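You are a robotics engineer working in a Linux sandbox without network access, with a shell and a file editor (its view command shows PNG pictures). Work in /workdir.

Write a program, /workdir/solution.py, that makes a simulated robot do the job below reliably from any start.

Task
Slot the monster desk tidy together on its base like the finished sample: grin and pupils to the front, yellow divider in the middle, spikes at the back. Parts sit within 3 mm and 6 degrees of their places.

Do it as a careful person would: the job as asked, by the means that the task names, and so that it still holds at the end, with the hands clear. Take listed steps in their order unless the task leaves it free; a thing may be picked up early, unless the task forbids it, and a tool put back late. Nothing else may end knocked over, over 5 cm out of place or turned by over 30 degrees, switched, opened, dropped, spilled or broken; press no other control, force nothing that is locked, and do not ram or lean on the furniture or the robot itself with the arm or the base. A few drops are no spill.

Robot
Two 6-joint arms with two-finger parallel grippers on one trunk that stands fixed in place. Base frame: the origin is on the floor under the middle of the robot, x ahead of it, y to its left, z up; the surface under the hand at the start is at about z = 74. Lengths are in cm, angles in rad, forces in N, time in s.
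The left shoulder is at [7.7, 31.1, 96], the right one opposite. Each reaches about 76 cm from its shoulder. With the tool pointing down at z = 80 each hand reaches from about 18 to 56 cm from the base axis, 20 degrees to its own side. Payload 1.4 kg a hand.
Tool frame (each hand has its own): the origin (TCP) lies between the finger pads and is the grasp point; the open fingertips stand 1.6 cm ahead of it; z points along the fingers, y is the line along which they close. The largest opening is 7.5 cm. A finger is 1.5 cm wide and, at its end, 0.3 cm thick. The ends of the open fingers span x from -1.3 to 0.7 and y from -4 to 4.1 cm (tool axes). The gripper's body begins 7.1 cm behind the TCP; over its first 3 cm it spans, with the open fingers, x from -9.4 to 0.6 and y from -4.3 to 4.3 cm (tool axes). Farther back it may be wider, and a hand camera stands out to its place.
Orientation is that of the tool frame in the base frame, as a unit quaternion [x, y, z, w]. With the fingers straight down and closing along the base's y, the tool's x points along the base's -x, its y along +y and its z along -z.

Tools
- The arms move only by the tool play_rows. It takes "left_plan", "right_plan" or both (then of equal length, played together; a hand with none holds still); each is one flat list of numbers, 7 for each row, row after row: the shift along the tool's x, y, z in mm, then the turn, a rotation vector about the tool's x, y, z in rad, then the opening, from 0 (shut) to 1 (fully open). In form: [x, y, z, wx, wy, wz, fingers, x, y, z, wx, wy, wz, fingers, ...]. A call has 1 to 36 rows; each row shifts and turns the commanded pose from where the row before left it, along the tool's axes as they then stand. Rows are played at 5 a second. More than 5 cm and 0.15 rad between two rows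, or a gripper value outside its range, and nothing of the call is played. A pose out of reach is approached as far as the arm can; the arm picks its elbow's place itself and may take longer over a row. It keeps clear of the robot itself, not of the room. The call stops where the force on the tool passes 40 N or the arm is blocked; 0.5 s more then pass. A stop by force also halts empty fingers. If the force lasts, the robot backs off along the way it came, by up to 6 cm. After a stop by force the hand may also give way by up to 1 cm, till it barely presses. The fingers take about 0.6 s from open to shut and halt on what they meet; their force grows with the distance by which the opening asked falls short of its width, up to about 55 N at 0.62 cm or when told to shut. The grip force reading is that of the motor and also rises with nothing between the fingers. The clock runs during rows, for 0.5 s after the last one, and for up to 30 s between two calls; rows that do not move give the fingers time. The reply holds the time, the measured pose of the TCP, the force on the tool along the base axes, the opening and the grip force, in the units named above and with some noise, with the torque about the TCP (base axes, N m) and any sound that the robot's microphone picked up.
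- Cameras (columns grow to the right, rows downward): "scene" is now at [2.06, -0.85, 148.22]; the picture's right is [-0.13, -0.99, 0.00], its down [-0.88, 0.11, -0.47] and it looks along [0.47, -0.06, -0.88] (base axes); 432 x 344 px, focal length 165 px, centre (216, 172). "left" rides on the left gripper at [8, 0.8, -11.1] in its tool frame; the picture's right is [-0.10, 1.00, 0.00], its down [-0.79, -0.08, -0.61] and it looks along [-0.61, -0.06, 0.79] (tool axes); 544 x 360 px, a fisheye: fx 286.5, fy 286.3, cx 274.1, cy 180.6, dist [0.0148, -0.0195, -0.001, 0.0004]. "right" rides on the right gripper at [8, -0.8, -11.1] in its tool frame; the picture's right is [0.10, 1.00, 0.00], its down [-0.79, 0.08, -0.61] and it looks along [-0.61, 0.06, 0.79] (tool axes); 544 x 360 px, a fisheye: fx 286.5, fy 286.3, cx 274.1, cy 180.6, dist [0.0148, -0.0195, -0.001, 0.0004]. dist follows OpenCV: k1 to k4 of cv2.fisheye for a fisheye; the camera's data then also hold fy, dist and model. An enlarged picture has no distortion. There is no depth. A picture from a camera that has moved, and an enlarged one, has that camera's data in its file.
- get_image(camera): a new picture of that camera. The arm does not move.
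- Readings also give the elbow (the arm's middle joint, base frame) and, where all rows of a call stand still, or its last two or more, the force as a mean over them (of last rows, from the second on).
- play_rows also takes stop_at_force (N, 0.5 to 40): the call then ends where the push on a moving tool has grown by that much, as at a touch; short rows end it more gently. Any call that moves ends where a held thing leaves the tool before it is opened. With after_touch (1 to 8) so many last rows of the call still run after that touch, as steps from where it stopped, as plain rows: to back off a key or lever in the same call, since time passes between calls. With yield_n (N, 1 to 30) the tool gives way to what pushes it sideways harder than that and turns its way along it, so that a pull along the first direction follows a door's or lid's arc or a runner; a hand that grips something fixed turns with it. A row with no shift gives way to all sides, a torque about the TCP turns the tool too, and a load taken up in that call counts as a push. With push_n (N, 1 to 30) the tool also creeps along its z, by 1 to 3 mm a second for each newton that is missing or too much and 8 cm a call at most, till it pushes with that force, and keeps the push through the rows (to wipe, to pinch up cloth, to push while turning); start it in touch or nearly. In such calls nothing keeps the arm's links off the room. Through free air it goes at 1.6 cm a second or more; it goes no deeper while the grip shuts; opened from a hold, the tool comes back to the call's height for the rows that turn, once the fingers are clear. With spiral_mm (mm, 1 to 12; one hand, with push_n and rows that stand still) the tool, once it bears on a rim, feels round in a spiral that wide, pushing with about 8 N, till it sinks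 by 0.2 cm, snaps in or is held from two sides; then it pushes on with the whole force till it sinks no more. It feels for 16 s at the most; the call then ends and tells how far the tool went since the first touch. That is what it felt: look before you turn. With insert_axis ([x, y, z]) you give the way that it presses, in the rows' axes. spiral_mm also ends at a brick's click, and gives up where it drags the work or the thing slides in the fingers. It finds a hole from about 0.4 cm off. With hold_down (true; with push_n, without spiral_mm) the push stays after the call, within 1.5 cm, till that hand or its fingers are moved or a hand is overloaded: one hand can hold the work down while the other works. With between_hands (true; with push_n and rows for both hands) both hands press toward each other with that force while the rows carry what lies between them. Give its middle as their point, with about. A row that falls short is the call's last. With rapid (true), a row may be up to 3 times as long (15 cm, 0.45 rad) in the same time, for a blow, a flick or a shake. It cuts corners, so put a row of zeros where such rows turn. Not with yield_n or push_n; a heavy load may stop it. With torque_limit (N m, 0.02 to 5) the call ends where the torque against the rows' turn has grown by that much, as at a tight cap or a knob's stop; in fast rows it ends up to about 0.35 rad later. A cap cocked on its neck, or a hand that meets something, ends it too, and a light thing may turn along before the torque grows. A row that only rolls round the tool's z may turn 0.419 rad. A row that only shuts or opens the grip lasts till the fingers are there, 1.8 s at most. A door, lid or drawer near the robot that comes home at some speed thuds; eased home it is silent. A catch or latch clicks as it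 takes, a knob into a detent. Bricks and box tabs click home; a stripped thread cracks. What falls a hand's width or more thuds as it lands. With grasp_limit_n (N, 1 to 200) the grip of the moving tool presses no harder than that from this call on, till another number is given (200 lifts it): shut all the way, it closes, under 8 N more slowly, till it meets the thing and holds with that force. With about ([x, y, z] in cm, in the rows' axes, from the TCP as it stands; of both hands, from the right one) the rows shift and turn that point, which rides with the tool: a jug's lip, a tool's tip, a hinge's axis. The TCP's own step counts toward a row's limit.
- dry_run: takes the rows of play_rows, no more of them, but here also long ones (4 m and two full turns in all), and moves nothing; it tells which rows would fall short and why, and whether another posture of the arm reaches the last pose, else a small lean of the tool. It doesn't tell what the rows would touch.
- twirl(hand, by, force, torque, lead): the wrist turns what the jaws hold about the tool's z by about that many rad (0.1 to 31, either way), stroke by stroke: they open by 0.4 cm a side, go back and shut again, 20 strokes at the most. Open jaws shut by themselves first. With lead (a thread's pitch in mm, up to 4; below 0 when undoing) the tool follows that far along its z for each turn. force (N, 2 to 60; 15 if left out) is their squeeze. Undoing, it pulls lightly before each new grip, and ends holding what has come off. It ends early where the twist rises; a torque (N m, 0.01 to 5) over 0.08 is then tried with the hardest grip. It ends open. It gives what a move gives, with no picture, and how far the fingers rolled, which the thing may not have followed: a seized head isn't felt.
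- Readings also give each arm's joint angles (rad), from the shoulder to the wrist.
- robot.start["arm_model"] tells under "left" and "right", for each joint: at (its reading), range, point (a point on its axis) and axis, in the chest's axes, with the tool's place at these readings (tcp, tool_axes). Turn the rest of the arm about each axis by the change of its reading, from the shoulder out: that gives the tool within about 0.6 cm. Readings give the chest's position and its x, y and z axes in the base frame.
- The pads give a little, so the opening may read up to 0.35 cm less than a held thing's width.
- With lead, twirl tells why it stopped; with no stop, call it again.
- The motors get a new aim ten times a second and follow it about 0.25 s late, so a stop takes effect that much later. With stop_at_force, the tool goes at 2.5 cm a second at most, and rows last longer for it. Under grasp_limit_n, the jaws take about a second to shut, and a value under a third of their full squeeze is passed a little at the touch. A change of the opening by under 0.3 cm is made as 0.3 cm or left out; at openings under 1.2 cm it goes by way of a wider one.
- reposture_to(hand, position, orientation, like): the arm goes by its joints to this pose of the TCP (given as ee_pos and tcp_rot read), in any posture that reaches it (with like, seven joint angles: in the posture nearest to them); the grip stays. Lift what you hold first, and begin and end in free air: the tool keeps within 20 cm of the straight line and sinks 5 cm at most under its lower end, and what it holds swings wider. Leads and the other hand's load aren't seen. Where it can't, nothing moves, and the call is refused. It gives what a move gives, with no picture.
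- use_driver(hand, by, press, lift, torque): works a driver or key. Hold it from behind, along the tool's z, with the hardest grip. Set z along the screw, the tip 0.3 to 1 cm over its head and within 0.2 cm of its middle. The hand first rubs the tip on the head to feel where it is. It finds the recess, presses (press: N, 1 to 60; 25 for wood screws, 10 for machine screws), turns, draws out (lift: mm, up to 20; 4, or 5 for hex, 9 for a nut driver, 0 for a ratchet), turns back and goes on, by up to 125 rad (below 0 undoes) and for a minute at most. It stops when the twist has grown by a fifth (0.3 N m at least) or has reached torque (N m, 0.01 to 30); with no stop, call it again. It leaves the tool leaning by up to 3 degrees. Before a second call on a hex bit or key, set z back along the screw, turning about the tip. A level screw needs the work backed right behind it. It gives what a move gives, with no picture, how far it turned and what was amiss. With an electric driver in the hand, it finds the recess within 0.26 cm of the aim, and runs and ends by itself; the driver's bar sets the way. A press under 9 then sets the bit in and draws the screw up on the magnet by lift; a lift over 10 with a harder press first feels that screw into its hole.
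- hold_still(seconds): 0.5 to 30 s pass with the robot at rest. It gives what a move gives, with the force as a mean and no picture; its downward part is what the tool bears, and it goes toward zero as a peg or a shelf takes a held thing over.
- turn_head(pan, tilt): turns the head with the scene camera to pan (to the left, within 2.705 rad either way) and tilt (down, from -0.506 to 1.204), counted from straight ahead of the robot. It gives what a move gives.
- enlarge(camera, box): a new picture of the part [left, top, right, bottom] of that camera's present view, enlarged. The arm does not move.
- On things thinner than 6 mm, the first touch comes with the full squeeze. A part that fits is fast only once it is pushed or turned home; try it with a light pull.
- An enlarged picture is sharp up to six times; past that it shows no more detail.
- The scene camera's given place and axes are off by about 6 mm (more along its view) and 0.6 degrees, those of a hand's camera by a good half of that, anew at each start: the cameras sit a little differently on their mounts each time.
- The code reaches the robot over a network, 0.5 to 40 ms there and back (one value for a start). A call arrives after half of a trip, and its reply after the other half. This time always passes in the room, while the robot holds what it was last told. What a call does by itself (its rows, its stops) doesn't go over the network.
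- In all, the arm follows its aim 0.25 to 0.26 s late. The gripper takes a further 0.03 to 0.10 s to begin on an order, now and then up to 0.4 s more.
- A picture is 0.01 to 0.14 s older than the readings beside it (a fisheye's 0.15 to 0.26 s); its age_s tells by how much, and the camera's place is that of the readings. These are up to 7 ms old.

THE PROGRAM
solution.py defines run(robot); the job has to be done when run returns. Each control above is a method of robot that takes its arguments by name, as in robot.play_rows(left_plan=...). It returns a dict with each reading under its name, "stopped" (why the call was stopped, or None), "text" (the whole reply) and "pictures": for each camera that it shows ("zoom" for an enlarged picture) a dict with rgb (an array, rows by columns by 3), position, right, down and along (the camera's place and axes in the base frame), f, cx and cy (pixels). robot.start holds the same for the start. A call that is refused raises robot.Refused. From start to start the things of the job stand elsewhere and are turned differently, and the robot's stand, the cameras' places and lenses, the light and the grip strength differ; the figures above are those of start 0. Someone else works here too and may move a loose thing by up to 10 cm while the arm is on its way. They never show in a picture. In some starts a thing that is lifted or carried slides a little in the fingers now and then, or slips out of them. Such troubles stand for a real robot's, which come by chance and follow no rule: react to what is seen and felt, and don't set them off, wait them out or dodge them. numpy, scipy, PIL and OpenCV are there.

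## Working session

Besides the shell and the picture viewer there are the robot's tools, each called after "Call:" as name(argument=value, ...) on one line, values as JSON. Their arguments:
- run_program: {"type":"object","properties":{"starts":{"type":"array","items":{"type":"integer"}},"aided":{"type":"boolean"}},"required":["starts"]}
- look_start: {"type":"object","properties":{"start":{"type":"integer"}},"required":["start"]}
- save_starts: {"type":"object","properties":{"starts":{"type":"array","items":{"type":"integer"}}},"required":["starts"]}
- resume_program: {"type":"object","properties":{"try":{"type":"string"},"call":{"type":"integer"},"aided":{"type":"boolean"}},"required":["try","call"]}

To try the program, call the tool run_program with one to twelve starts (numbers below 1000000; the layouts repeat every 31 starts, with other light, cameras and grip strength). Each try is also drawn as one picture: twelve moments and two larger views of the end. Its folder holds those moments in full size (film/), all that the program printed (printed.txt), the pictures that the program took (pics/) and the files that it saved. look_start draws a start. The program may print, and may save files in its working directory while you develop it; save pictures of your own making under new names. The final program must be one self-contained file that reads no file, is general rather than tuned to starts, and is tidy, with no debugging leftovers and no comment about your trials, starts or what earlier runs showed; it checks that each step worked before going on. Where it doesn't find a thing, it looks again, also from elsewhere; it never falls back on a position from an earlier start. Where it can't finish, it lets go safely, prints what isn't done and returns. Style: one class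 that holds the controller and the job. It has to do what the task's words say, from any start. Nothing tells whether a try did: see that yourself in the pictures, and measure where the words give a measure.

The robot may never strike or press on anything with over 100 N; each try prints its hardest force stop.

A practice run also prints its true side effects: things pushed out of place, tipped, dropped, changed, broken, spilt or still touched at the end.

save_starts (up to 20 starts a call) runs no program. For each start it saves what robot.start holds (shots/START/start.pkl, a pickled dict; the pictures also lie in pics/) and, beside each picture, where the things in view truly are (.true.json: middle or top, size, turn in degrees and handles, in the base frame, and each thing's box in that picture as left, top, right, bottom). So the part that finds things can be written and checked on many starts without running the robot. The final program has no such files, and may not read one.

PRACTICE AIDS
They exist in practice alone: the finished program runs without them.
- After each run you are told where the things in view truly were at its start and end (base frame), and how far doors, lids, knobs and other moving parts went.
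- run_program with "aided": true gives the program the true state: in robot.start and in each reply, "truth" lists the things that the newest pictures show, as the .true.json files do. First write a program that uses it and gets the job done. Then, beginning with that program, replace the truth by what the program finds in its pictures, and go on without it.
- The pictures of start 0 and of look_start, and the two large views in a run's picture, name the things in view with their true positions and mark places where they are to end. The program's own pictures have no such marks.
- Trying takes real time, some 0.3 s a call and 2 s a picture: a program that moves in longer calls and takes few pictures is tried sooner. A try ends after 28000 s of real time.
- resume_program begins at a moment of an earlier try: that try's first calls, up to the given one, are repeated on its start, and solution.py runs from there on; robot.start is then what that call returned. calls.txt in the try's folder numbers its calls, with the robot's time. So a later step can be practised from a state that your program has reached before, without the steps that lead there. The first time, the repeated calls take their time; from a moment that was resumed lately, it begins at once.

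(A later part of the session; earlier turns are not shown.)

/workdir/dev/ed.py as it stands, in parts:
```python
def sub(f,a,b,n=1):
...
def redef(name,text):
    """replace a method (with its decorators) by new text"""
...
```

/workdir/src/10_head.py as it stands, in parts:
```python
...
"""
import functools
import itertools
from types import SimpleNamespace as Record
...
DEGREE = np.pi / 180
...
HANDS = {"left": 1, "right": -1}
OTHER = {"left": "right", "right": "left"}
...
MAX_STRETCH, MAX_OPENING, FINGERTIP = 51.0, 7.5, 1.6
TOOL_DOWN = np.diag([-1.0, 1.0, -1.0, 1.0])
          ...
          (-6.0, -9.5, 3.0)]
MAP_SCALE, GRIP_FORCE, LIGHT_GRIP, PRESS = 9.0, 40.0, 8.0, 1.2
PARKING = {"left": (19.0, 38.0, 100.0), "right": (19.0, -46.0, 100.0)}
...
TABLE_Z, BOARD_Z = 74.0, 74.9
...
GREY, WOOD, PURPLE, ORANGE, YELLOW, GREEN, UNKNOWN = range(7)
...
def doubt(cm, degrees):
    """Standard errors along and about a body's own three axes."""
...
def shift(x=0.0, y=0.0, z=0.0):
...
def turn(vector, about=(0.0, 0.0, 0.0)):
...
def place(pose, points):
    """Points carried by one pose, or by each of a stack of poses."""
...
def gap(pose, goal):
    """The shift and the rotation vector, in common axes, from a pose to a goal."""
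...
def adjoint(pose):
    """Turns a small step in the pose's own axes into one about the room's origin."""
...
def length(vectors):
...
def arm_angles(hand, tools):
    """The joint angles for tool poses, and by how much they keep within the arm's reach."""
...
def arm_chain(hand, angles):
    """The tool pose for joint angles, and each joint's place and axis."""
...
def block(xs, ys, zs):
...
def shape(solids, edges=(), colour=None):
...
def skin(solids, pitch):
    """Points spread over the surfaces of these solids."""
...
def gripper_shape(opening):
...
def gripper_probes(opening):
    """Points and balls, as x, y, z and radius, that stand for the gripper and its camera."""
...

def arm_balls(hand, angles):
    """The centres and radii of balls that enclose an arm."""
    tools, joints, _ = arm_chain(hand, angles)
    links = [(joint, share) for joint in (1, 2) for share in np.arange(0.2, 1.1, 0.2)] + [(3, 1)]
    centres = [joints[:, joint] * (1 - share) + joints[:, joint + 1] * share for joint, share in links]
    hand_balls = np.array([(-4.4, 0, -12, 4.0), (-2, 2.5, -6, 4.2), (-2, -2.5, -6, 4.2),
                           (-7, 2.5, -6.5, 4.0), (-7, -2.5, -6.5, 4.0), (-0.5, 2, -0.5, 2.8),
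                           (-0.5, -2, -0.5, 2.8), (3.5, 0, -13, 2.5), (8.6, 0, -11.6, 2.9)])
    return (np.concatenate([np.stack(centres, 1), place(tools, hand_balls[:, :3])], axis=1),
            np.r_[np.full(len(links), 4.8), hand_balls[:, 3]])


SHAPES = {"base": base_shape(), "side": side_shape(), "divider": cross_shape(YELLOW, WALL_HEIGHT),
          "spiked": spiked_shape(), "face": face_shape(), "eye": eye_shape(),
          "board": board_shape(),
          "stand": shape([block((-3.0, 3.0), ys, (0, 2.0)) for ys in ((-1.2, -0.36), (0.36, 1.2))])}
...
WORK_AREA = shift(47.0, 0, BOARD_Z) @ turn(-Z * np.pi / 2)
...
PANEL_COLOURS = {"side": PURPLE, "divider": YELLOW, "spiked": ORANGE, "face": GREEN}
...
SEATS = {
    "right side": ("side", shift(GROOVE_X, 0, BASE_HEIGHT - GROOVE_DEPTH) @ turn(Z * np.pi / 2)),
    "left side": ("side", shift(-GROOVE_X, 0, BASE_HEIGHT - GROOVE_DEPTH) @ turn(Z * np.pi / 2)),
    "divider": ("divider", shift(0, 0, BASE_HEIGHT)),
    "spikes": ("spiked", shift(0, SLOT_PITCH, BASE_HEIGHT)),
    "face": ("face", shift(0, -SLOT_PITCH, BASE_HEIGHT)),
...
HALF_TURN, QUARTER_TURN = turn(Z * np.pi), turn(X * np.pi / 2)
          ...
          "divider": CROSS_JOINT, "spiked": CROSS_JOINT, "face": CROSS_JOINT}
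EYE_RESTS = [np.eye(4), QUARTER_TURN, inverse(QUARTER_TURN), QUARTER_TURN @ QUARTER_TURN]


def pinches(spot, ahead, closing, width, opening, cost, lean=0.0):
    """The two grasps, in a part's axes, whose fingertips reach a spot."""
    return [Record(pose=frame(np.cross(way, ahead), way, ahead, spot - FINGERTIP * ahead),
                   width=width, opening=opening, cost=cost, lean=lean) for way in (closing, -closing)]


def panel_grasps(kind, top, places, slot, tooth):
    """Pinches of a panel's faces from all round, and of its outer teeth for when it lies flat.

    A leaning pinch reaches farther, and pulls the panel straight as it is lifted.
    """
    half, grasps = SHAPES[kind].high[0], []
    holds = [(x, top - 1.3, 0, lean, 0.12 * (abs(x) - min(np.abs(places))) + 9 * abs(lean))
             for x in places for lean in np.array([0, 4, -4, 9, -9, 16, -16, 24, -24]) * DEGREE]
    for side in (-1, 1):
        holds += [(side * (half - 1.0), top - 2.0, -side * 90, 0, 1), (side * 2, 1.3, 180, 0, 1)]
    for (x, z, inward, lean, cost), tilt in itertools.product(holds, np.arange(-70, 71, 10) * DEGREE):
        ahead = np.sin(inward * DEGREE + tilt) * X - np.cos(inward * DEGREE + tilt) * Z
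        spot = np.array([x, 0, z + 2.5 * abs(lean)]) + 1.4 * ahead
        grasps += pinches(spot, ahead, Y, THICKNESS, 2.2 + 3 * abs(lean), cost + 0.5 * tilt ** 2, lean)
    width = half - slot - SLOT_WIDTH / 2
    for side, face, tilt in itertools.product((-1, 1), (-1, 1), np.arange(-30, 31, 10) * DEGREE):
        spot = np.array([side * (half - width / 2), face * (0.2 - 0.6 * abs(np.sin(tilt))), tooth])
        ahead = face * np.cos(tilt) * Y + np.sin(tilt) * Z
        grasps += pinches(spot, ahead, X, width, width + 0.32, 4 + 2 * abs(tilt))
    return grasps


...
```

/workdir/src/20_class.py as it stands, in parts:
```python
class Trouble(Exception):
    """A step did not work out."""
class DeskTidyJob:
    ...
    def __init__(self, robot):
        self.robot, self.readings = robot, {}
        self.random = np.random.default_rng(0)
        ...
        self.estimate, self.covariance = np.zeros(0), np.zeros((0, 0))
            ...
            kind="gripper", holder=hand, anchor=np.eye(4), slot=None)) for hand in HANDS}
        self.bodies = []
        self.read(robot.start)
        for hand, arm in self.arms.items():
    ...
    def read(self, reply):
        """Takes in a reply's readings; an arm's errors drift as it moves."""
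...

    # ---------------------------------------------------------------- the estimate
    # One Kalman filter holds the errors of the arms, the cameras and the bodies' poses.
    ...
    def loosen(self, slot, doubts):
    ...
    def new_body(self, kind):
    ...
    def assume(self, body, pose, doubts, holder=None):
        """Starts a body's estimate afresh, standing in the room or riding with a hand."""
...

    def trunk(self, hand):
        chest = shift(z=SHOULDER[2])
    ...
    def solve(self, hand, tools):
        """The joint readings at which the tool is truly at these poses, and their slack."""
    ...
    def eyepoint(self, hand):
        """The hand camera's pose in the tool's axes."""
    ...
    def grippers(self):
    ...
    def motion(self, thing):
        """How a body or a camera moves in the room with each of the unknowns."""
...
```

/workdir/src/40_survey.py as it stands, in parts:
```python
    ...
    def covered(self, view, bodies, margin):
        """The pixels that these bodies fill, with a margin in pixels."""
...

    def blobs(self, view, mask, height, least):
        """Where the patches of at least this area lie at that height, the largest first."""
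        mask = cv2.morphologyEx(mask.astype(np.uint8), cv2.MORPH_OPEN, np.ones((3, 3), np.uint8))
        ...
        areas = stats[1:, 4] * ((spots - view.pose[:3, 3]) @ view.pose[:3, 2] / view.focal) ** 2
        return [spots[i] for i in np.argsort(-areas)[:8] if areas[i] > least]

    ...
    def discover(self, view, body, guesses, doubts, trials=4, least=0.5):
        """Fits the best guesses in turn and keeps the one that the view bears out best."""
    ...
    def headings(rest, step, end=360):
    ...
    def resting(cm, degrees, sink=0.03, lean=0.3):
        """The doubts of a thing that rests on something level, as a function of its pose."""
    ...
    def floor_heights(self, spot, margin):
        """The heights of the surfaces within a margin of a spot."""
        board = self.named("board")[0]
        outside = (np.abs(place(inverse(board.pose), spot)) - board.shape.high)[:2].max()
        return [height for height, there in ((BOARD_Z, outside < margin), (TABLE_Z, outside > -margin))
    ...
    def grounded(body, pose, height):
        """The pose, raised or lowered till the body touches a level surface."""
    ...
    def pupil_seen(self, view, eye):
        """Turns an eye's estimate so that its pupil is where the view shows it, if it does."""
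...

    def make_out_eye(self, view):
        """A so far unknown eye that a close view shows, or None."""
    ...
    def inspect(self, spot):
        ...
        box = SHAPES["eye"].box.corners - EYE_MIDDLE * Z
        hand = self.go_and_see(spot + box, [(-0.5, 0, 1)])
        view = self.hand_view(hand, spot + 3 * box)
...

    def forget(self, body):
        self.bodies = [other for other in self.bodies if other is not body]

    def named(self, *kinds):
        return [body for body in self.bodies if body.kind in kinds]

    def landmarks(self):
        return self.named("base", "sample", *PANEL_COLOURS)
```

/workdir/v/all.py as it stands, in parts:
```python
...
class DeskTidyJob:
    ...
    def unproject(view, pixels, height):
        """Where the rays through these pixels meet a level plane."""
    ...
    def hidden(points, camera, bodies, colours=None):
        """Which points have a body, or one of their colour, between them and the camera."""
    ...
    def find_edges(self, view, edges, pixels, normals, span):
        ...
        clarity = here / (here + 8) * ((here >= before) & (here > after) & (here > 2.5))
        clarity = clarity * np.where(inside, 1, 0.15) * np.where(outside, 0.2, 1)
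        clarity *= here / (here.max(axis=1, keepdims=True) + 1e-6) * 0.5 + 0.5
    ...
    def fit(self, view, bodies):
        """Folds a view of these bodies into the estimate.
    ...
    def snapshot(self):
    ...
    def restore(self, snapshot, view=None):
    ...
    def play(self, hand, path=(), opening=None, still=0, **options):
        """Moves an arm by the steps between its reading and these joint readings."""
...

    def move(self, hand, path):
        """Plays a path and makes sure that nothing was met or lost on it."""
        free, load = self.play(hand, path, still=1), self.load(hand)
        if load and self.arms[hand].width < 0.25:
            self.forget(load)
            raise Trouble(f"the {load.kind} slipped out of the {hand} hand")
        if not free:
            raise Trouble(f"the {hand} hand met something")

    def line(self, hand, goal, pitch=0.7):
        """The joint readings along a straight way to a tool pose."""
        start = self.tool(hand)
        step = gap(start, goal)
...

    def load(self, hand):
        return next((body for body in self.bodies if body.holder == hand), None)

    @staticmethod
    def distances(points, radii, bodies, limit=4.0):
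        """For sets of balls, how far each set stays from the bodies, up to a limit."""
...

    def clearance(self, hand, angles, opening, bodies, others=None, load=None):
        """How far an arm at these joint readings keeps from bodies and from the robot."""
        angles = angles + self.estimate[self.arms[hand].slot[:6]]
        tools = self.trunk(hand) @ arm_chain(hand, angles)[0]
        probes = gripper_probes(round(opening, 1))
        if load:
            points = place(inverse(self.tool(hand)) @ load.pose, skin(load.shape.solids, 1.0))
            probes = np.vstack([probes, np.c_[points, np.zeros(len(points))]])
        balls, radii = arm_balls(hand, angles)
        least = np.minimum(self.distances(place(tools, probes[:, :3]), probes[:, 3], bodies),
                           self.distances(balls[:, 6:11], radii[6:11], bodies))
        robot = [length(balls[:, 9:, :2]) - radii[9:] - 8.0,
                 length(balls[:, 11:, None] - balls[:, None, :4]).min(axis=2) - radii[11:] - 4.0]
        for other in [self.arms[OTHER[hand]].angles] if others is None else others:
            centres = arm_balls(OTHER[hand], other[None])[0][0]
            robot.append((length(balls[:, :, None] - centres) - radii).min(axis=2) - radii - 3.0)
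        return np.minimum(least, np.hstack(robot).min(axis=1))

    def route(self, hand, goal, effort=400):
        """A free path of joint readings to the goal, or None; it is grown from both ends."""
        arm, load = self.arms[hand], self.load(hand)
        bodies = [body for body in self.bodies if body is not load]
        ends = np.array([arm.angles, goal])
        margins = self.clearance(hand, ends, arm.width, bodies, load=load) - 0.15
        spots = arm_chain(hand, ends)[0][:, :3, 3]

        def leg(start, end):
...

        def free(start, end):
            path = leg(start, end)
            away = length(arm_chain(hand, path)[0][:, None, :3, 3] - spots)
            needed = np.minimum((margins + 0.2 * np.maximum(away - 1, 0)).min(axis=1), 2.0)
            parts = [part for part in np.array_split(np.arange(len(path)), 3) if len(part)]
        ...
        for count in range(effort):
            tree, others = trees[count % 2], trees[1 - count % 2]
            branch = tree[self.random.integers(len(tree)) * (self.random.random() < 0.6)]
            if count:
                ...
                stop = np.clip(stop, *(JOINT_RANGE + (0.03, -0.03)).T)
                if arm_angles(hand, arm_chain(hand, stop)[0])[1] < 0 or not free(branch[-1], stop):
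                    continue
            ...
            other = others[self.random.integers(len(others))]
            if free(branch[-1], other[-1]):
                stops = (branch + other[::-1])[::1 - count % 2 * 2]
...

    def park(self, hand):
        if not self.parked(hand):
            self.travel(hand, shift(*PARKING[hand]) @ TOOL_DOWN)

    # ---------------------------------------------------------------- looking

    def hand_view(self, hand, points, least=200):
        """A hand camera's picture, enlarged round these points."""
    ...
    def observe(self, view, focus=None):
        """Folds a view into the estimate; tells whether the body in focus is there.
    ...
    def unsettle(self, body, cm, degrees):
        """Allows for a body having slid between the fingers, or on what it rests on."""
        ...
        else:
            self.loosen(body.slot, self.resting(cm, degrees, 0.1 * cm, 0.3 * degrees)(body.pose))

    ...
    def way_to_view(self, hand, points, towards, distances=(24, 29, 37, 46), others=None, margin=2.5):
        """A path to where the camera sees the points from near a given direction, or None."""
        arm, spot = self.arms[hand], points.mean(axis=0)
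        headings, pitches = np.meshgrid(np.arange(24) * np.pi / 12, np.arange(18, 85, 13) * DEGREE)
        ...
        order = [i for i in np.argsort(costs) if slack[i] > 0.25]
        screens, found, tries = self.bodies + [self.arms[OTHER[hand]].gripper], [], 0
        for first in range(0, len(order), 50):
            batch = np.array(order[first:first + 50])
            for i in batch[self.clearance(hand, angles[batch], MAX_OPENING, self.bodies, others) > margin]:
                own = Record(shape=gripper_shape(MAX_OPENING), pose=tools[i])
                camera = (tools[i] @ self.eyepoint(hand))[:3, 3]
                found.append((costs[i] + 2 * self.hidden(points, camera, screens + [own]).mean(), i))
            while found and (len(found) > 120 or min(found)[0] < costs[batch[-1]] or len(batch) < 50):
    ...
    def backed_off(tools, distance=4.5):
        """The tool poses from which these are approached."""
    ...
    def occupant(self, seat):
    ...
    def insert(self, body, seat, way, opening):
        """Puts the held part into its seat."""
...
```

```bash
cd /workdir && cat src/70_job.py; cat dev/harness.py; cat dev/x5.py; cat dev/build.sh; cat dev/load.py; cat dev/ed.py; cat dev/brief.sh
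```

```text
    # ---------------------------------------------------------------- handling

    def take(self, hand, body, grasp):
        """Picks a part up."""
        arm, hold = self.arms[hand], self.holds([grasp], taking=True)[0]
        self.play(hand, opening=grasp.opening, still=1)
        self.travel(hand, self.backed_off(body.pose @ hold))
        for back in (4.5, 2.9):
            self.steer(hand, self.backed_off(body.pose @ hold, back), 0.2, 2)
            if not self.look(hand, body):
                self.forget(body)
                raise Trouble(f"the {body.kind} is not where it was")
        self.steer(hand, body.pose @ hold, 0.12, 3)
        self.play(hand, opening=0, still=6, grasp_limit_n=LIGHT_GRIP if grasp.lean else GRIP_FORCE)
        if abs(arm.width - grasp.width + 0.1) > 0.35 + 2 * abs(grasp.lean):
            raise Trouble(f"the {hand} hand missed the {body.kind}")
        self.assume(body, self.centred(hand, body.pose, grasp), doubt(0.04, 1.0), hand)
        self.unsettle(body, 0.15, 1.0)
        self.move(hand, self.line(hand, shift(z=3.2) @ self.tool(hand), 0.4))
        if grasp.lean:
            self.play(hand, still=5, grasp_limit_n=GRIP_FORCE)

    def centred(self, hand, pose, grasp):
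        """A part's pose once the fingers have squared it up between their pads."""
        tool = self.tool(hand)
        closing = (pose @ grasp.pose)[:3, 1]
        pose = turn(np.cross(closing, tool[:3, 1]), tool[:3, 3]) @ pose
        return shift(*tool[:3, 1] * ((tool - pose @ grasp.pose)[:3, 3] @ tool[:3, 1])) @ pose

    def carrier(self, body, pose):
        """The tool pose at which a held part has this pose."""
        return pose @ inverse(body.pose) @ self.tool(body.holder)

    def watch(self, body, cameras):
        """Sees how the held part stands now; it may have slid since the last look."""
        for hand in cameras:
            if hand != body.holder:
                self.unsettle(body, 0.1, 0.7)
            self.look(hand, body, *self.named("base")[:hand == body.holder])

    def post_watcher(self, body, goal, height):
        """Brings the free hand's camera to face the held part; returns the cameras to go by."""
        hand, other = body.holder, OTHER[body.holder]
        tools = [self.carrier(body, shift(z=z) @ goal) for z in (0, height / 2, height)]
        angles = self.solve(hand, np.array(tools + [self.backed_off(tools[0])]))[0]
        points = place(shift(z=height / 2) @ goal, skin([body.shape.box], 2.5))
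        across = unit(self.carrier(body, goal)[:3, 1] * (1, 1, 0))
        path = self.way_to_view(other, points, [0.6 * Z + across, 0.6 * Z - across], others=angles)
        if path is None:
            return [hand]
        self.move(other, path)
        return [other, hand]

    def lower(self, body, goal, mouths, cameras):
        """Lowers the held part step by step till it bears on something; returns its height.

        The goal is asked for anew at each step. Above the mouth of a joint the part waits
        till it is lined up. The soft arm presses by as much as it lags behind its orders.
        """
        hand, lag, waits = body.holder, 0.0, 0
        feet = body.shape.box.corners * (1, 0, 0)
        for _ in range(40):
            height = body.pose[2, 3] - goal()[2, 3]
            if lag > PRESS:
                break
            error = length(place(shift(z=height) @ goal() - body.pose, feet) * (1, 1, 0.3)).max()
            ahead = [height - mouth for mouth in mouths if mouth < height + 0.2]
            step = np.clip(0.45 * ahead[0], 0.35, 2.0) if ahead else np.clip(height, 0.6, 2.0)
            if 0.1 < height - mouths[0] < 0.6 and error > 0.13 and waits < 4 and cameras:
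                step, waits = 0.05, waits + 1
            level = self.arms[hand].reading[2, 3]
            self.move(hand, self.line(hand, self.carrier(body, shift(z=height - step) @ goal())))
            sunk = level - self.arms[hand].reading[2, 3]
            if height - sunk < mouths[0] + 0.25:
                lag = max(lag + step - sunk, 0)
                self.jostle(0.02 + 0.1 * lag, 0.1 + 0.4 * lag)
            self.watch(body, cameras if 0 < height - sunk - mouths[0] < 1.7 else cameras[:1])
        return height

    def release(self, body, opening, pose, doubts):
        """Lets a part go, which then settles near this pose, and draws the hand back."""
        hand = body.holder
        self.play(hand, opening=self.arms[hand].width + 0.45, still=3)
        self.play(hand, opening=opening + 1.5 * (body.kind == "side"), still=2)
        self.assume(body, pose, doubts)
        self.move(hand, self.line(hand, self.backed_off(self.tool(hand))))

    def insert(self, body, seat, way, opening):
        """Puts the held part into its seat."""
        hand, mouths = body.holder, JOINTS[body.kind][0]

        def goal():
            return self.seat_pose(seat) @ way

        hover = mouths[0] + 3.0
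        if length(gap(body.pose, goal())[:2]) > 2:
            self.look(hand, body)
            self.travel(hand, self.carrier(body, shift(z=hover) @ goal()))
        cameras = self.post_watcher(body, goal(), hover)
        self.unsettle(body, 0.3, 2.0)
        self.watch(body, cameras)
        for _ in range(5):
            if not all(self.occupant(bearer) for bearer in JOINTS[body.kind][1]):
                raise Trouble(f"what should bear the {body.kind} is out of place")
            if self.lower(body, goal, mouths, cameras) < 0.25:
                break
            self.move(hand, self.line(hand, shift(z=PRESS + 2.5) @ self.tool(hand)))
            self.jostle(0.15, 1.0)
            self.watch(body, cameras[::-1])
        else:
            raise Trouble(f"the {body.kind} does not go in")
        self.release(body, opening, body.pose, doubt(0.12, 1.5))
        for camera in cameras:
            self.look(camera, body)

    def set_down(self, body, station, opening):
        """Leaves the held part on the board."""
        self.travel(body.holder, self.carrier(body, shift(z=3.0) @ station.pose))
        hand = body.holder
        self.lower(body, lambda: station.pose, (0.3,), [])
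        self.release(body, opening, station.rest, self.resting(0.4, 5, 0.05, 1.5)(station.rest))
        self.look(hand, body)

    # ---------------------------------------------------------------- the job

    def survey(self):
        """Looks the table over with the head; returns the patches that may be loose eyes."""
        for hand in HANDS:
            self.park(hand)
        self.read(self.robot.turn_head(pan=0.0, tilt=1.05))
        view = self.head_view(WORK_AREA[:3, 3], (64, 124))
        self.find_parts(view)
        if not self.named("base"):
            raise Trouble("the base was not found")
        return self.white_spots(view)

    def calibrate(self, hand):
        """Learns an arm's errors from a view of the base and of its own fingertips."""
        base = self.named("base")[0]
        points = place(base.pose, 1.2 * base.shape.box.corners + Z)
        path = self.way_to_view(hand, points, [(-1, HANDS[hand], 1.6)], margin=3.9)
        if path is not None:
            self.move(hand, path)
        view = self.hand_view(hand, points, 360)
        self.observe(view)
        self.fit(view, [self.arms[hand].gripper])
        self.park(hand)

    def find_eyes(self, spots):
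        for spot in spots:
            eyes = self.named("eye")
            if len(eyes) < 2 and all(length(eye.pose[:3, 3] - spot) > 3.5 for eye in eyes):
                self.inspect(spot)

    def advance(self, seat):
        """Makes one move towards filling a seat."""
        kind = SEATS[seat][0]
        if not self.loose(kind):
            self.find_eyes(self.survey()[:5] * (kind == "eye"))
        moves = [self.plan(body, seat) for body in self.loose(kind)]
        move = min(moves, key=lambda move: move.cost, default=Record(cost=np.inf))
        if np.isinf(move.cost):
            raise Trouble(f"no {kind} can be brought to its place")
        self.park(OTHER[move.hand])
        self.take(move.hand, move.body, move.grasp)
        if move.end.rest is None:
            self.insert(move.body, seat, move.end.way, move.grasp.opening)
        else:
            self.set_down(move.body, move.end, move.grasp.opening)

    def open_seats(self):
        return [seat for seat in SEATS if not self.named("base") or not self.occupant(seat)]

    def run(self):
        spots = self.survey()
        for hand in HANDS:
            self.calibrate(hand)
        self.find_eyes(spots[:3])
        for _ in range(14):
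            if not self.open_seats():
                break
            self.advance(self.open_seats()[0])
        for hand in HANDS:
            self.park(hand)

import pickle,time,traceback,os
np.set_printoptions(precision=2,suppress=True,linewidth=250)
def mmdeg(g): return np.r_[g[:3]*10,g[3:]/DEGREE]
class Counter:
    def __init__(s,r): s.r=r; s.n=0; s.start=r.start; s.Refused=r.Refused
    def __getattr__(s,k):
        def call(**kw): s.n+=1; return getattr(s.r,k)(**kw)
        return call
class Dev(DeskTidyJob):
    n=0; truth=None; t0=time.time(); pics=True; seen={}
    def log(s,*a):
        with open('log.txt','a') as f: print(f"{s.readings['t']:6.1f} #{s.robot.n}",*a,file=f)
    def read(s,reply):
        r=super().read(reply)
        if reply.get('truth'):
            s.truth=reply['truth']
            with open('truth.txt','a') as f: print(s.readings['t'],str(s.truth),file=f)
        if reply.get('stopped'): s.log('STOPPED',reply['stopped'],reply['text'][:200].split('\nleft_ee')[0].replace('\n',' '))
        for l in reply.get('text','').split('\n'):
            if 'sound' in l or 'heard' in l or 'thud' in l or 'click' in l: s.log('SOUND',l)
        return r
    def play(s,hand,path=(),opening=None,still=0,**o):
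        a=s.arms[hand]; q0=a.angles.copy(); r=super().play(hand,path,opening,still,**o)
        with open('raw.pkl','ab') as f: pickle.dump((s.robot.n,hand,q0,np.reshape(path,(-1,6)),a.angles.copy(),s.readings[hand+'_joint angles'],s.readings[hand+'_wrist_force'],bool(s.low)),f)
        return r
    def save(s,view,tag='',bodies=None):
        s.n+=1
        if s.pics:
            im=overlay(s,view,bodies,scale=1); cv2.putText(im,f"{s.n} t{s.readings['t']:.0f} {view.holder} {tag}",(4,34),0,.55,(0,0,255),1); cv2.imwrite(f"o{s.n:03d}.jpg",im)
    def observe(s,view,focus=None):
        p0=view.pose.copy(); f0=focus.pose.copy() if focus else None; ok=super().observe(view,focus); s.save(view); g=gap(p0,view.pose)
        s.log('    look',s.n,view.holder,f"cam {length(g[:3])*10:.1f}mm {length(g[3:])/DEGREE:.2f}d",' '.join(f"{b.kind[:3]}{'*' if b is focus else ''}:{len(b.spots)}/{b.support:.2f}" for b in s.bodies if b.kind not in('board',) and len(getattr(b,'spots',[]))>5),f"d{mmdeg(gap(np.eye(4),inverse(f0)@focus.pose)).round(1)}" if focus else '','' if ok else 'LOST')
        return ok
    def find_parts(s,view):
        super().find_parts(view); s.save(view); s.log('parts',[b.kind for b in s.bodies])
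    def advance(s,seat):
        checkpoint(s); s.log('ADVANCE',seat); super().advance(seat)
        s.log('SEATS',' '.join(f"{k}:{m[2]*10:.1f}mm/{m[3]/DEGREE:.1f}d" for k in SEATS for m in [s.misfit(k)] if m[2]<3))
    def plan(s,body,seat):
        t=time.process_time(); m=super().plan(body,seat)
        s.log('plan',body.kind,body.pose[:3,3].round(1),f"{m.cost:.2f}",*((m.hand,m.grasp.pose[:3,2:].T.ravel(),'w',m.grasp.width,'lean',round(m.grasp.lean/DEGREE),'direct' if m.end.rest is None else f"via {m.end.pose[:3,3]}") if np.isfinite(m.cost) else ()),f"cpu {time.process_time()-t:.1f}"); return m
    def take(s,hand,body,grasp):
        super().take(hand,body,grasp); s.log('TAKEN',hand,s.arms[hand].width,s.readings[hand+'_gripper_force'])
    def lower(s,body,goal,mouths,cameras):
        s.low=(body,goal); r=super().lower(body,goal,mouths,cameras); s.low=None; s.log('LOWERED',f"{r*10:.1f}mm"); return r
    low=None
    def watch(s,body,cameras):
        super().watch(body,cameras)
        if s.low: s.log('  off',mmdeg(gap(np.eye(4),inverse(s.low[1]())@body.pose)).round(1),'F',s.readings[body.holder+'_wrist_force'],'w',s.arms[body.holder].width)
    def inspect(s,spot):
        super().inspect(spot); s.log('inspect',spot.round(1),[(place(e.pose,(0,0,1.5)).round(1).tolist(),round(np.degrees(np.arctan2(e.pose[1,0],e.pose[0,0]))),round(float(e.pose[2,2]),1),round(float(e.pose[2,1]),1)) for e in s.named('eye')])
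def checkpoint(j):
    d={k:v for k,v in j.__dict__.items() if k not in('robot','low')}; pickle.dump(d,open(f'ck{j.robot.n}.pkl','wb'))
def resume(robot,path):
    j=Dev.__new__(Dev); j.__dict__=pickle.load(open(path,'rb')); j.robot=Counter(robot); j.robot.n=int(path.split('ck')[-1][:-4]); return j
def run(robot):
    j=resume(robot,RESUME) if RESUME else Dev(Counter(robot))
    try: experiment(j)
    except Exception: j.log(traceback.format_exc()); print('EXC',traceback.format_exc()[-200:])
    j.log('real',round(time.time()-j.t0),'cpu',round(time.process_time()))
RESUME=None
def experiment(j):
    if not RESUME:
        spots=j.survey()
        for h in HANDS: j.calibrate(h)
        j.find_eyes(spots[:3])
    done=[]
    for _ in range(14):
        todo=[s for s in j.open_seats() if s not in done]
        if not todo: break
        j.advance(todo[0])
        if j.misfit(todo[0])[2]<.6 and 'side' not in todo[0]: done+=[todo[0]]
    for h in HANDS: j.park(h)
#!/bin/bash
# build.sh [experiment file]: dev build with logging; without an argument, the final program
cd /workdir
if [ -z "$1" ]; then cat src/*.py > solution.py; else cat $(ls src/*.py | grep -v 90_) dev/draw.py dev/harness.py $1 > solution.py; fi
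python3 -c "import ast;ast.parse(open('solution.py').read())"
import os; os.environ['OPENBLAS_NUM_THREADS']='1'
import glob,pickle,time,sys
exec(compile(''.join(open(f).read() for f in sorted(glob.glob('/workdir/src/*.py')))+open('/workdir/dev/draw.py').read(),'/workdir/v/all.py','exec'))
open('/workdir/v/all.py','w').write(''.join(open(f).read() for f in sorted(glob.glob('/workdir/src/*.py')))+open('/workdir/dev/draw.py').read())
np.set_printoptions(precision=2,suppress=True,linewidth=200)
class Fake:
    def __init__(s,n,L):
        s.start=pickle.load(open(f'/workdir/shots/{n}/start.pkl','rb')); s.L=L; s.i=0
    def get_image(s,camera): return {**s.L[0]['state'],'pictures':{'scene':s.L[0]['pic']}}
    def enlarge(s,camera,box):
        s.i=s.i%4+1; return {'pictures':{'zoom':s.L[s.i]['pic']}}
def yaw(P): return np.degrees(np.arctan2(P[1,0],P[0,0]))
def ck(path):
    j=DeskTidyJob.__new__(DeskTidyJob); j.__dict__=pickle.load(open('/workdir/runs/'+path+'.pkl','rb')); return j
def teleport(j,h,T,w=None):
    a=j.arms[h]; a.angles=j.solve(h,T)[0]; a.reading=arm_chain(h,a.angles)[0]
    if w is not None: a.width=w; a.gripper.shape=gripper_shape(w)
    j.refresh()
def sub(f,a,b,n=1):
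    f='/workdir/src/'+[x for x in __import__('os').listdir('/workdir/src') if x.startswith(f)][0]; s=open(f).read(); assert a in s,(f,a); open(f,'w').write(s.replace(a,b,n))
def redef(name,text):
    """replace a method (with its decorators) by new text"""
    import re,glob
    for f in glob.glob('/workdir/src/*.py'):
        s=open(f).read(); m=re.search(r'^(    @\w+\n)?    def '+name+r'\(',s,re.M)
        if m:
            e=re.search(r'(?<=\n)(    @|    def |    # ----|\S)',s[m.end():]); end=m.end()+e.start() if e else len(s)
            open(f,'w').write(s[:m.start()]+(text.strip('\n')+'\n'+('\n' if e else '') if text else '')+s[end:]); return
    raise KeyError(name)
#!/bin/bash
# brief.sh run [pattern]: the main events of a run
grep -E "${2:-plan|SEATS|LOWERED|TROUBLE|Trouble:|Error|STOPPED|SOUND|LOST|real|inspect}" runs/$1/log.txt | cut -c1-${3:-170}
```

```bash
cd /workdir && cp -r src bak/src_$(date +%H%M) && cat > /tmp/e1.py <<'EOF'
import sys; sys.path.insert(0,'/workdir/dev')
from ed import *
# ---- head
sub('10','import functools\n','import contextlib\nimport functools\n')
sub('10','''MAP_SCALE, GRIP_FORCE''','''# Balls round a hand and its camera: x, y, z and radius. The robot keeps its links farther apart.
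HAND_BALLS = np.array([(-4.4, 0, -12, 4.0), (-2, 2.5, -6, 4.2), (-2, -2.5, -6, 4.2),
                       (-7, 2.5, -6.5, 4.0), (-7, -2.5, -6.5, 4.0), (-0.5, 2, -0.5, 2.8),
                       (-0.5, -2, -0.5, 2.8), (3.5, 0, -13, 2.5), (8.6, 0, -11.6, 2.9)])
LINK_RADIUS = 4.8
KEEP_OUT = np.r_[np.full(11, LINK_RADIUS + 2.0), HAND_BALLS[:, 3]]
MAP_SCALE, GRIP_FORCE''')
s=open('/workdir/src/10_head.py').read()
a=s.index('def arm_balls'); b=s.index('SHAPES = {')
s=s[:a]+'''def arm_balls(hand, angles):
    """The centres of balls that enclose an arm: eleven along its links, then the hand's."""
    tools, joints, _ = arm_chain(hand, angles)
    links = [(joint, share) for joint in (1, 2) for share in np.arange(0.2, 1.1, 0.2)] + [(3, 1)]
    centres = [joints[:, joint] * (1 - share) + joints[:, joint + 1] * share for joint, share in links]
    return np.concatenate([np.stack(centres, 1), place(tools, HAND_BALLS[:, :3])], axis=1)


def room_between(sets, others, radii):
    """The least gap between each set of balls and one other such set."""
    return (length(sets[:, :, None] - others) - radii - radii[:, None]).min(axis=(1, 2))


'''+s[b:]
open('/workdir/src/10_head.py','w').write(s)
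sub('10','''EYE_RESTS = [np.eye(4), QUARTER_TURN, inverse(QUARTER_TURN), QUARTER_TURN @ QUARTER_TURN]
''','''# How loose parts may be found: upright, on either face, on their heads or leaning on something.
STEADY_RESTS = [np.eye(4), QUARTER_TURN, inverse(QUARTER_TURN)]
EYE_RESTS = STEADY_RESTS + [QUARTER_TURN @ QUARTER_TURN]
PANEL_RESTS = STEADY_RESTS + [turn(X * lean * DEGREE) @ turn(Y * edge_down * np.pi / 2)
                              for lean in (25, -25, 50, -50, 72, -72) for edge_down in range(4)]
''')
sub('10','''def pinches(spot, ahead, closing, width, opening, cost, lean=0.0):''','''def pinches(spot, ahead, closing, width, opening, cost, lean=0.0, firm=True):''')
sub('10','''                   width=width, opening=opening, cost=cost, lean=lean) for way in (closing, -closing)]''','''                   width=width, opening=opening, cost=cost, lean=lean, firm=firm)
            for way in (closing, -closing)]''')
sub('10','width + 0.32, 4 + 2 * abs(tilt))','width + 0.32, 4 + 2 * abs(tilt), firm=False)')
# ---- class
sub('20','        self.bodies = []\n','        self.bodies, self.setbacks, self.calibrated = [], 0, False\n')
sub('20','''    def trunk(self, hand):''','''    def fasten(self, body, pose, doubts):
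        """Starts a body's estimate afresh, sharing the errors of the base's."""
        self.assume(body, pose, doubts)
        rates = np.eye(len(self.estimate))
        rates[body.slot] += adjoint(inverse(pose)) @ self.motion(self.base)
        self.covariance = rates @ self.covariance @ rates.T

    def trunk(self, hand):''')
sub('20','''    # ---------------------------------------------------------------- the estimate''','''    def named(self, *kinds):
        return [body for body in self.bodies if body.kind in kinds]

    def landmarks(self):
        return self.named("base", "sample", *PANEL_COLOURS)

    def besides(self, body):
        return [other for other in self.bodies if other is not body]

    def forget(self, body):
        self.bodies = self.besides(body)

    def load(self, hand):
        return next((body for body in self.bodies if body.holder == hand), None)

    # ---------------------------------------------------------------- the estimate''')
sub('20','''        self.bodies, self.setbacks, self.calibrated = [], 0, False\n''','''        self.bodies, self.base, self.board = [], None, None
        self.setbacks, self.calibrated = 0, False
''')
# ---- vision
sub('30','np.where(outside, 0.2, 1)','np.where(outside, 0.08, 1)')
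sub('30','''        board = self.named("board")
        points = place(board[0].pose if board else WORK_AREA, grid.reshape(-1, 3))''','''        points = place(self.board.pose if self.board else WORK_AREA, grid.reshape(-1, 3))''')
# ---- survey
s=open('/workdir/src/40_survey.py').read()
a=s.index('    def forget(self, body)'); open('/workdir/src/40_survey.py','w').write(s[:a].rstrip('\n')+'\n')
redef('find_parts','''
    def find_set_up(self, view):
        """Finds the sample, the panels in their stands, the base and the board."""
        upright, known = shift(z=BOARD_Z), [body.kind for body in self.bodies]
        colours = {"sample": ORANGE, **PANEL_COLOURS}
        for kind in ("sample", "side", "side", "spiked", "divider", "face"):
            if kind in known:
                known.remove(kind)
                continue
            body = self.new_body(kind)
            free = ~self.covered(view, self.landmarks(), 3)
            rests = self.headings(upright, 10, 360 if kind in ("sample", "face") else 180)
            spots = self.blobs(view, (view.label == colours[kind]) & free, BOARD_Z + 5)[:3]
            guesses = [guess for spot in spots for guess in self.guesses(
                view, body, rests, spot, 10 if kind == "sample" else 5)]
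            if self.discover(view, body, guesses, self.resting(0.6, 5)) and kind != "sample":
                stand = self.new_body("stand")
                self.assume(stand, body.pose, doubt(0.1, 0.5))
                self.bodies.append(stand)
        if self.bodies and not self.base:
            base = self.new_body("base")
            spot = np.mean([body.pose[:3, 3] for body in self.bodies], axis=0)
            rests = self.headings(turn(-Z * np.pi / 2) @ upright, 10, 180)
            guesses = self.guesses(view, base, rests, spot, 22)
            if self.discover(view, base, guesses, self.resting(0.8, 5, 0.01, 0.05)):
                self.base, self.board = base, self.new_body("board")
                self.assume(self.board, base.pose, doubt((1.5, 1.5, 0.01), (0.02, 0.02, 0.5)))
                self.bodies.append(self.board)
                self.fit(view, self.landmarks())
                self.fit(view, [self.board])
                self.bodies.append(Record(kind="room", shape=SHAPES["room"], holder=None, slot=None,
                                          anchor=self.board.pose, pose=self.board.pose))

    def follow_base(self, view):
        """Finds the base again, with all that stands on it, should it have been moved."""
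        before = self.snapshot()
        for cm in (0.02, 1.5, 5, 5, 5, 5):
            self.jostle(cm, 3 * cm)
            self.fit(view, self.assembly())
            if self.base.support > 0.5:
                return
            self.restore(before, view)
        raise Trouble("the base is not to be seen")
''')
sub('40','def blobs(self, view, mask, height, least):\n        """Where the patches of at least this area lie at that height, the largest first."""','def blobs(self, view, mask, height):\n        """Where the larger patches of a mask lie if they are at that height, the largest first."""')
sub('40','if areas[i] > least]','if areas[i] > 4]')
redef('white_spots','''
    def white_spots(self, view, known, scale):
        """Where patches that might be loose eyes lie, the likeliest first."""
        blue = np.clip(view.image[..., 2], 0, 255).astype(np.uint8)
        blue[known] = np.median(blue)
        contrast = blue / (cv2.medianBlur(blue, min(int(4 * scale), 120) * 2 + 1) + 8.0)
        white = (view.label == GREY) & (contrast > 1.08) & ~known
        white = cv2.morphologyEx(white.astype(np.uint8), cv2.MORPH_OPEN,
                                 np.ones((int(0.5 * scale) + 1,) * 2, np.uint8))
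        _, patches, stats, centres = cv2.connectedComponentsWithStats(white)
        found = [((contrast[patches == i].mean() - 1) * min(area / 5, 1, 12 / area), i)
                 for i, area in enumerate(stats[:, 4] / scale ** 2) if i and 1 < area < 30]
        return [self.unproject(view, centres[i], BOARD_Z + 1.2) for _, i in sorted(found, reverse=True)]

    def hints(self, view, kind):
        """Spots near the board at which the view shows what may be an unknown part of this kind."""
        scale = view.focal * max(-view.pose[2, 2], 0.3) / (view.pose[2, 3] - BOARD_Z)
        if kind == "eye":
            known = self.landmarks() + self.named("eye") + self.grippers()
            spots = self.white_spots(view, self.covered(view, known, int(0.7 * scale)), scale)
        else:
            known = self.covered(view, self.named("sample", kind), int(0.7 * scale))
            spots = self.blobs(view, (view.label == PANEL_COLOURS[kind]) & ~known, BOARD_Z + 2)
        return [spot for spot in spots
                if (np.abs(place(inverse(self.board.pose), spot)) < (54, 24, 9)).all()]
''')
sub('40','''        board = self.named("board")[0]
        outside = (np.abs(place(inverse(board.pose), spot)) - board.shape.high)[:2].max()''','''        outside = (np.abs(place(inverse(self.board.pose), spot)) - self.board.shape.high)[:2].max()''')
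redef('make_out_eye','''
    def make_out(self, view, kind):
        """A so far unknown part of this kind that a close view shows, or None."""
        ways, radius, doubts = ((EYE_RESTS, 1.6, self.resting(0.3, 8, 0.05, 1.5)) if kind == "eye"
                                else (PANEL_RESTS, 3.9, self.resting(0.7, 8, 0.7, 8)))
        for spot in self.hints(view, kind)[:2]:
            body = self.new_body(kind)
            rests = [self.grounded(body, pose, height) for height in self.floor_heights(spot, 1.5)
                     for way in ways for pose in self.headings(way, 15)]
            if self.discover(view, body, self.guesses(view, body, rests, spot, radius), doubts, 10, 0.6):
                return body
        return None
''')
redef('inspect','''
    def look_for(self, kind, spots):
        """Looks closely at one spot after another till no part of this kind is missing."""
        box = SHAPES[kind].radius * block((-1, 1), (-1, 1), (0, 0.3)).corners
        for spot in spots:
            if not self.missing(kind):
                break
            if all(length(body.pose[:3, 3] - spot) > 3.5 for body in self.named(kind)):
                view = self.view_of(spot + 0.6 * box, [(-0.5, 0, 1)], 300)
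                self.observe(view)
                body = self.make_out(view, kind)
                if body:
                    self.examine(body)

    def missing(self, kind):
        return len(self.named(kind)) < sum(name == kind for name, _ in SEATS.values())

    def examine(self, body):
        """Looks at a part from two sides; one that is not there is forgotten."""
        self.unsettle(body, 0.15, 2.0)
        seen = False
        for axis in (1,) if body.kind == "eye" else (1, 0):
            way = body.pose[:3, axis]
            view = self.view_of(place(body.pose, body.shape.box.corners), [Z + way, Z - way])
            self.observe(view, body)
            seen |= body.support > 0.55 and (body.kind != "eye" or self.pupil_seen(view, body))
        if not seen:
            self.forget(body)

    def review(self, view):
        """Folds a view in and examines each part that it does not bear out."""
        self.observe(view)
        for body in [body for body in self.named("eye", *PANEL_COLOURS)
                     if not body.holder and len(body.spots) > 20 and body.support < 0.5]:
            self.examine(body)
''')
redef('go_and_see','''
    def view_of(self, points, towards, least=200):
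        """Brings a hand's camera to where it sees these points, and takes a picture."""
        for hand in sorted(HANDS, key=lambda hand: (bool(self.load(hand)), -HANDS[hand] * points[0, 1])):
            self.park(OTHER[hand])
            path = self.way_to_view(hand, points, towards, (20, 25, 33, 44))
            if path is not None:
                self.move(hand, path)
                return self.hand_view(hand, points, least)
        raise Trouble("no camera can be brought to look")
''')
# ---- motion
redef('load','')
s=open('/workdir/src/20_class.py').read()
if 'def load' not in s:
    sub('20','''    # ---------------------------------------------------------------- the estimate''','''    def load(self, hand):
        return next((body for body in self.bodies if body.holder == hand), None)

    # ---------------------------------------------------------------- the estimate''')
    sub('50','''    def load(self, hand):
        return next((body for body in self.bodies if body.holder == hand), None)

''','')
redef('move','''
    def move(self, hand, path):
        """Plays a path and makes sure that nothing was met or lost on it."""
        arm, load, free = self.arms[hand], self.load(hand), self.play(hand, path, still=1)
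        if not free:
            self.play(hand, still=4)
        if load and arm.width < 0.25:
            self.forget(load)
            raise Trouble(f"the {load.kind} slipped out of the {hand} hand")
        if not free or length(gap(arm.reading, arm_chain(hand, path[-1])[0])[:3]) > 3.5:
            raise Trouble(f"the {hand} hand was stopped on its way")
''')
redef('clearance','''
    def clearance(self, hand, angles, opening, bodies, others=None, load=None):
        """How far an arm at these joint readings keeps from bodies and from the robot."""
        true = angles + self.estimate[self.arms[hand].slot[:6]]
        tools = self.trunk(hand) @ arm_chain(hand, true)[0]
        probes, balls = gripper_probes(round(opening, 1)), arm_balls(hand, angles)
        if load:
            points = place(inverse(self.tool(hand)) @ load.pose, skin(load.shape.solids, 1.0))
            probes = np.vstack([probes, np.c_[points, np.zeros(len(points))]])
        gaps = [self.distances(place(tools, probes[:, :3]), probes[:, 3], bodies),
                self.distances(balls[:, 6:11], np.full(5, LINK_RADIUS), bodies),
                (length(balls[:, 9:, :2]) - 8.0).min(axis=1) - LINK_RADIUS,
                (length(balls[:, 11:, None] - balls[:, None, :4]) - HAND_BALLS[:, 3:] - 4.0).min(axis=(1, 2))]
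        for other in [self.arms[OTHER[hand]].angles] if others is None else others:
            gaps.append(room_between(balls, arm_balls(OTHER[hand], other[None])[0], KEEP_OUT))
        return np.min(gaps, axis=0)
''')
sub('50','''        bodies = [body for body in self.bodies if body is not load]
        ends = np.array([arm.angles, goal])
        margins = self.clearance(hand, ends, arm.width, bodies, load=load) - 0.15
''','''        bodies, ends = self.besides(load) + [self.arms[OTHER[hand]].gripper], np.array([arm.angles, goal])
        margins = self.clearance(hand, ends, arm.width, bodies, load=load)
        margins = np.minimum(margins - 0.15, 0.7 * margins)
''')
sub('50','''        def free(start, end):
            path = leg(start, end)
            away = length(arm_chain(hand, path)[0][:, None, :3, 3] - spots)
            needed = np.minimum((margins + 0.2 * np.maximum(away - 1, 0)).min(axis=1), 2.0)''','''        def free(start, end, care):
            path = leg(start, end)
            away = length(arm_chain(hand, path)[0][:, None, :3, 3] - spots)
            needed = np.minimum((margins + 0.2 * care * np.maximum(away - 1, 0)).min(axis=1), 2 * care)''')
sub('50','''            tree, others = trees[count % 2], trees[1 - count % 2]
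''','''            tree, others, care = trees[count % 2], trees[1 - count % 2], 1 - count / 700
''')
sub('50','''                if arm_angles(hand, arm_chain(hand, stop)[0])[1] < 0 or not free(branch[-1], stop):''','''                if arm_angles(hand, arm_chain(hand, stop)[0])[1] < 0 or not free(branch[-1], stop, care):''')
sub('50','if free(branch[-1], other[-1]):','if free(branch[-1], other[-1], care):')
redef('travel','''
    def withdraw(self, hand):
        """Draws a hand that is among things straight out from them."""
        load, tool = self.load(hand), self.tool(hand)
        angles, slack = self.solve(hand, np.array([
            shift(z=way) @ tool if load else self.backed_off(tool, way) for way in np.arange(0, 12, 0.7)]))
        clear = self.clearance(hand, angles, self.arms[hand].width, self.besides(load), [], load) > 0.6
        count = np.argmax(clear | (slack < 0))
        if count:
            self.move(hand, angles[1:count + 1])

    def travel(self, hand, goal):
        """Takes the tool to a pose by a free path."""
        angles = self.solve(hand, goal)[0]
        if np.abs(angles - self.arms[hand].angles).max() > 0.03:
            self.withdraw(hand)
            path = self.route(hand, angles)
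            if path is None:
                raise Trouble(f"the {hand} hand has no free way")
            self.move(hand, path)
''')
redef('parked','')
redef('park','''
    def park(self, hand):
        if length(self.tool(hand)[:3, 3] - PARKING[hand]) > 4:
            self.travel(hand, shift(*PARKING[hand]) @ TOOL_DOWN)
''')
sub('50','self.resting(cm, degrees, 0.1 * cm, 0.3 * degrees)(body.pose))','self.resting(cm, degrees, 0.4 * cm, 0.7 * degrees)(body.pose))')
redef('jostle','''
    def assembly(self):
        """The base and what stands on it."""
        return [body for body in self.named("base", "eye", *PANEL_COLOURS)
                if not body.holder and length(gap(self.base.pose, body.pose)[:2]) < 6.5]

    def jostle(self, cm, degrees):
        """Allows for the assembly having been pushed, and for unbraced sides having tipped."""
        rates = np.zeros((len(self.estimate), 6))
        for body in self.assembly():
            rates[body.slot] = adjoint(inverse(body.pose) @ self.base.pose)
            if body.kind == "side" and not self.occupant("divider"):
                self.loosen(body.slot, doubt(0, (degrees, 0, 0)))
        self.covariance += rates * doubt((cm, cm, 0), (0, 0, degrees)) ** 2 @ rates.T
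''')
sub('50','''        arm, spot = self.arms[hand], points.mean(axis=0)''','''        arm, load, spot = self.arms[hand], self.load(hand), points.mean(axis=0)''')
sub('50','''        screens, found, tries = self.bodies + [self.arms[OTHER[hand]].gripper], [], 0
''','''        screens, found, tries = self.besides(load) + [self.arms[OTHER[hand]].gripper], [], 0
        riders = [(body.shape, inverse(self.tool(hand)) @ body.pose) for body in (arm.gripper, load) if body]
''')
sub('50','''            for i in batch[self.clearance(hand, angles[batch], MAX_OPENING, self.bodies, others) > margin]:
                own = Record(shape=gripper_shape(MAX_OPENING), pose=tools[i])
                camera = (tools[i] @ self.eyepoint(hand))[:3, 3]
                found.append((costs[i] + 2 * self.hidden(points, camera, screens + [own]).mean(), i))''','''            for i in batch[self.clearance(hand, angles[batch], arm.width, screens, others, load) > margin]:
                own = [Record(shape=outer, pose=tools[i] @ pose) for outer, pose in riders]
                camera = (tools[i] @ self.eyepoint(hand))[:3, 3]
                found.append((costs[i] + 2 * self.hidden(points, camera, screens + own).mean(), i))''')
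EOF
python3 /tmp/e1.py && grep -n "def load" src/*
```

```text
src/20_class.py:52:    def load(self, hand):
```

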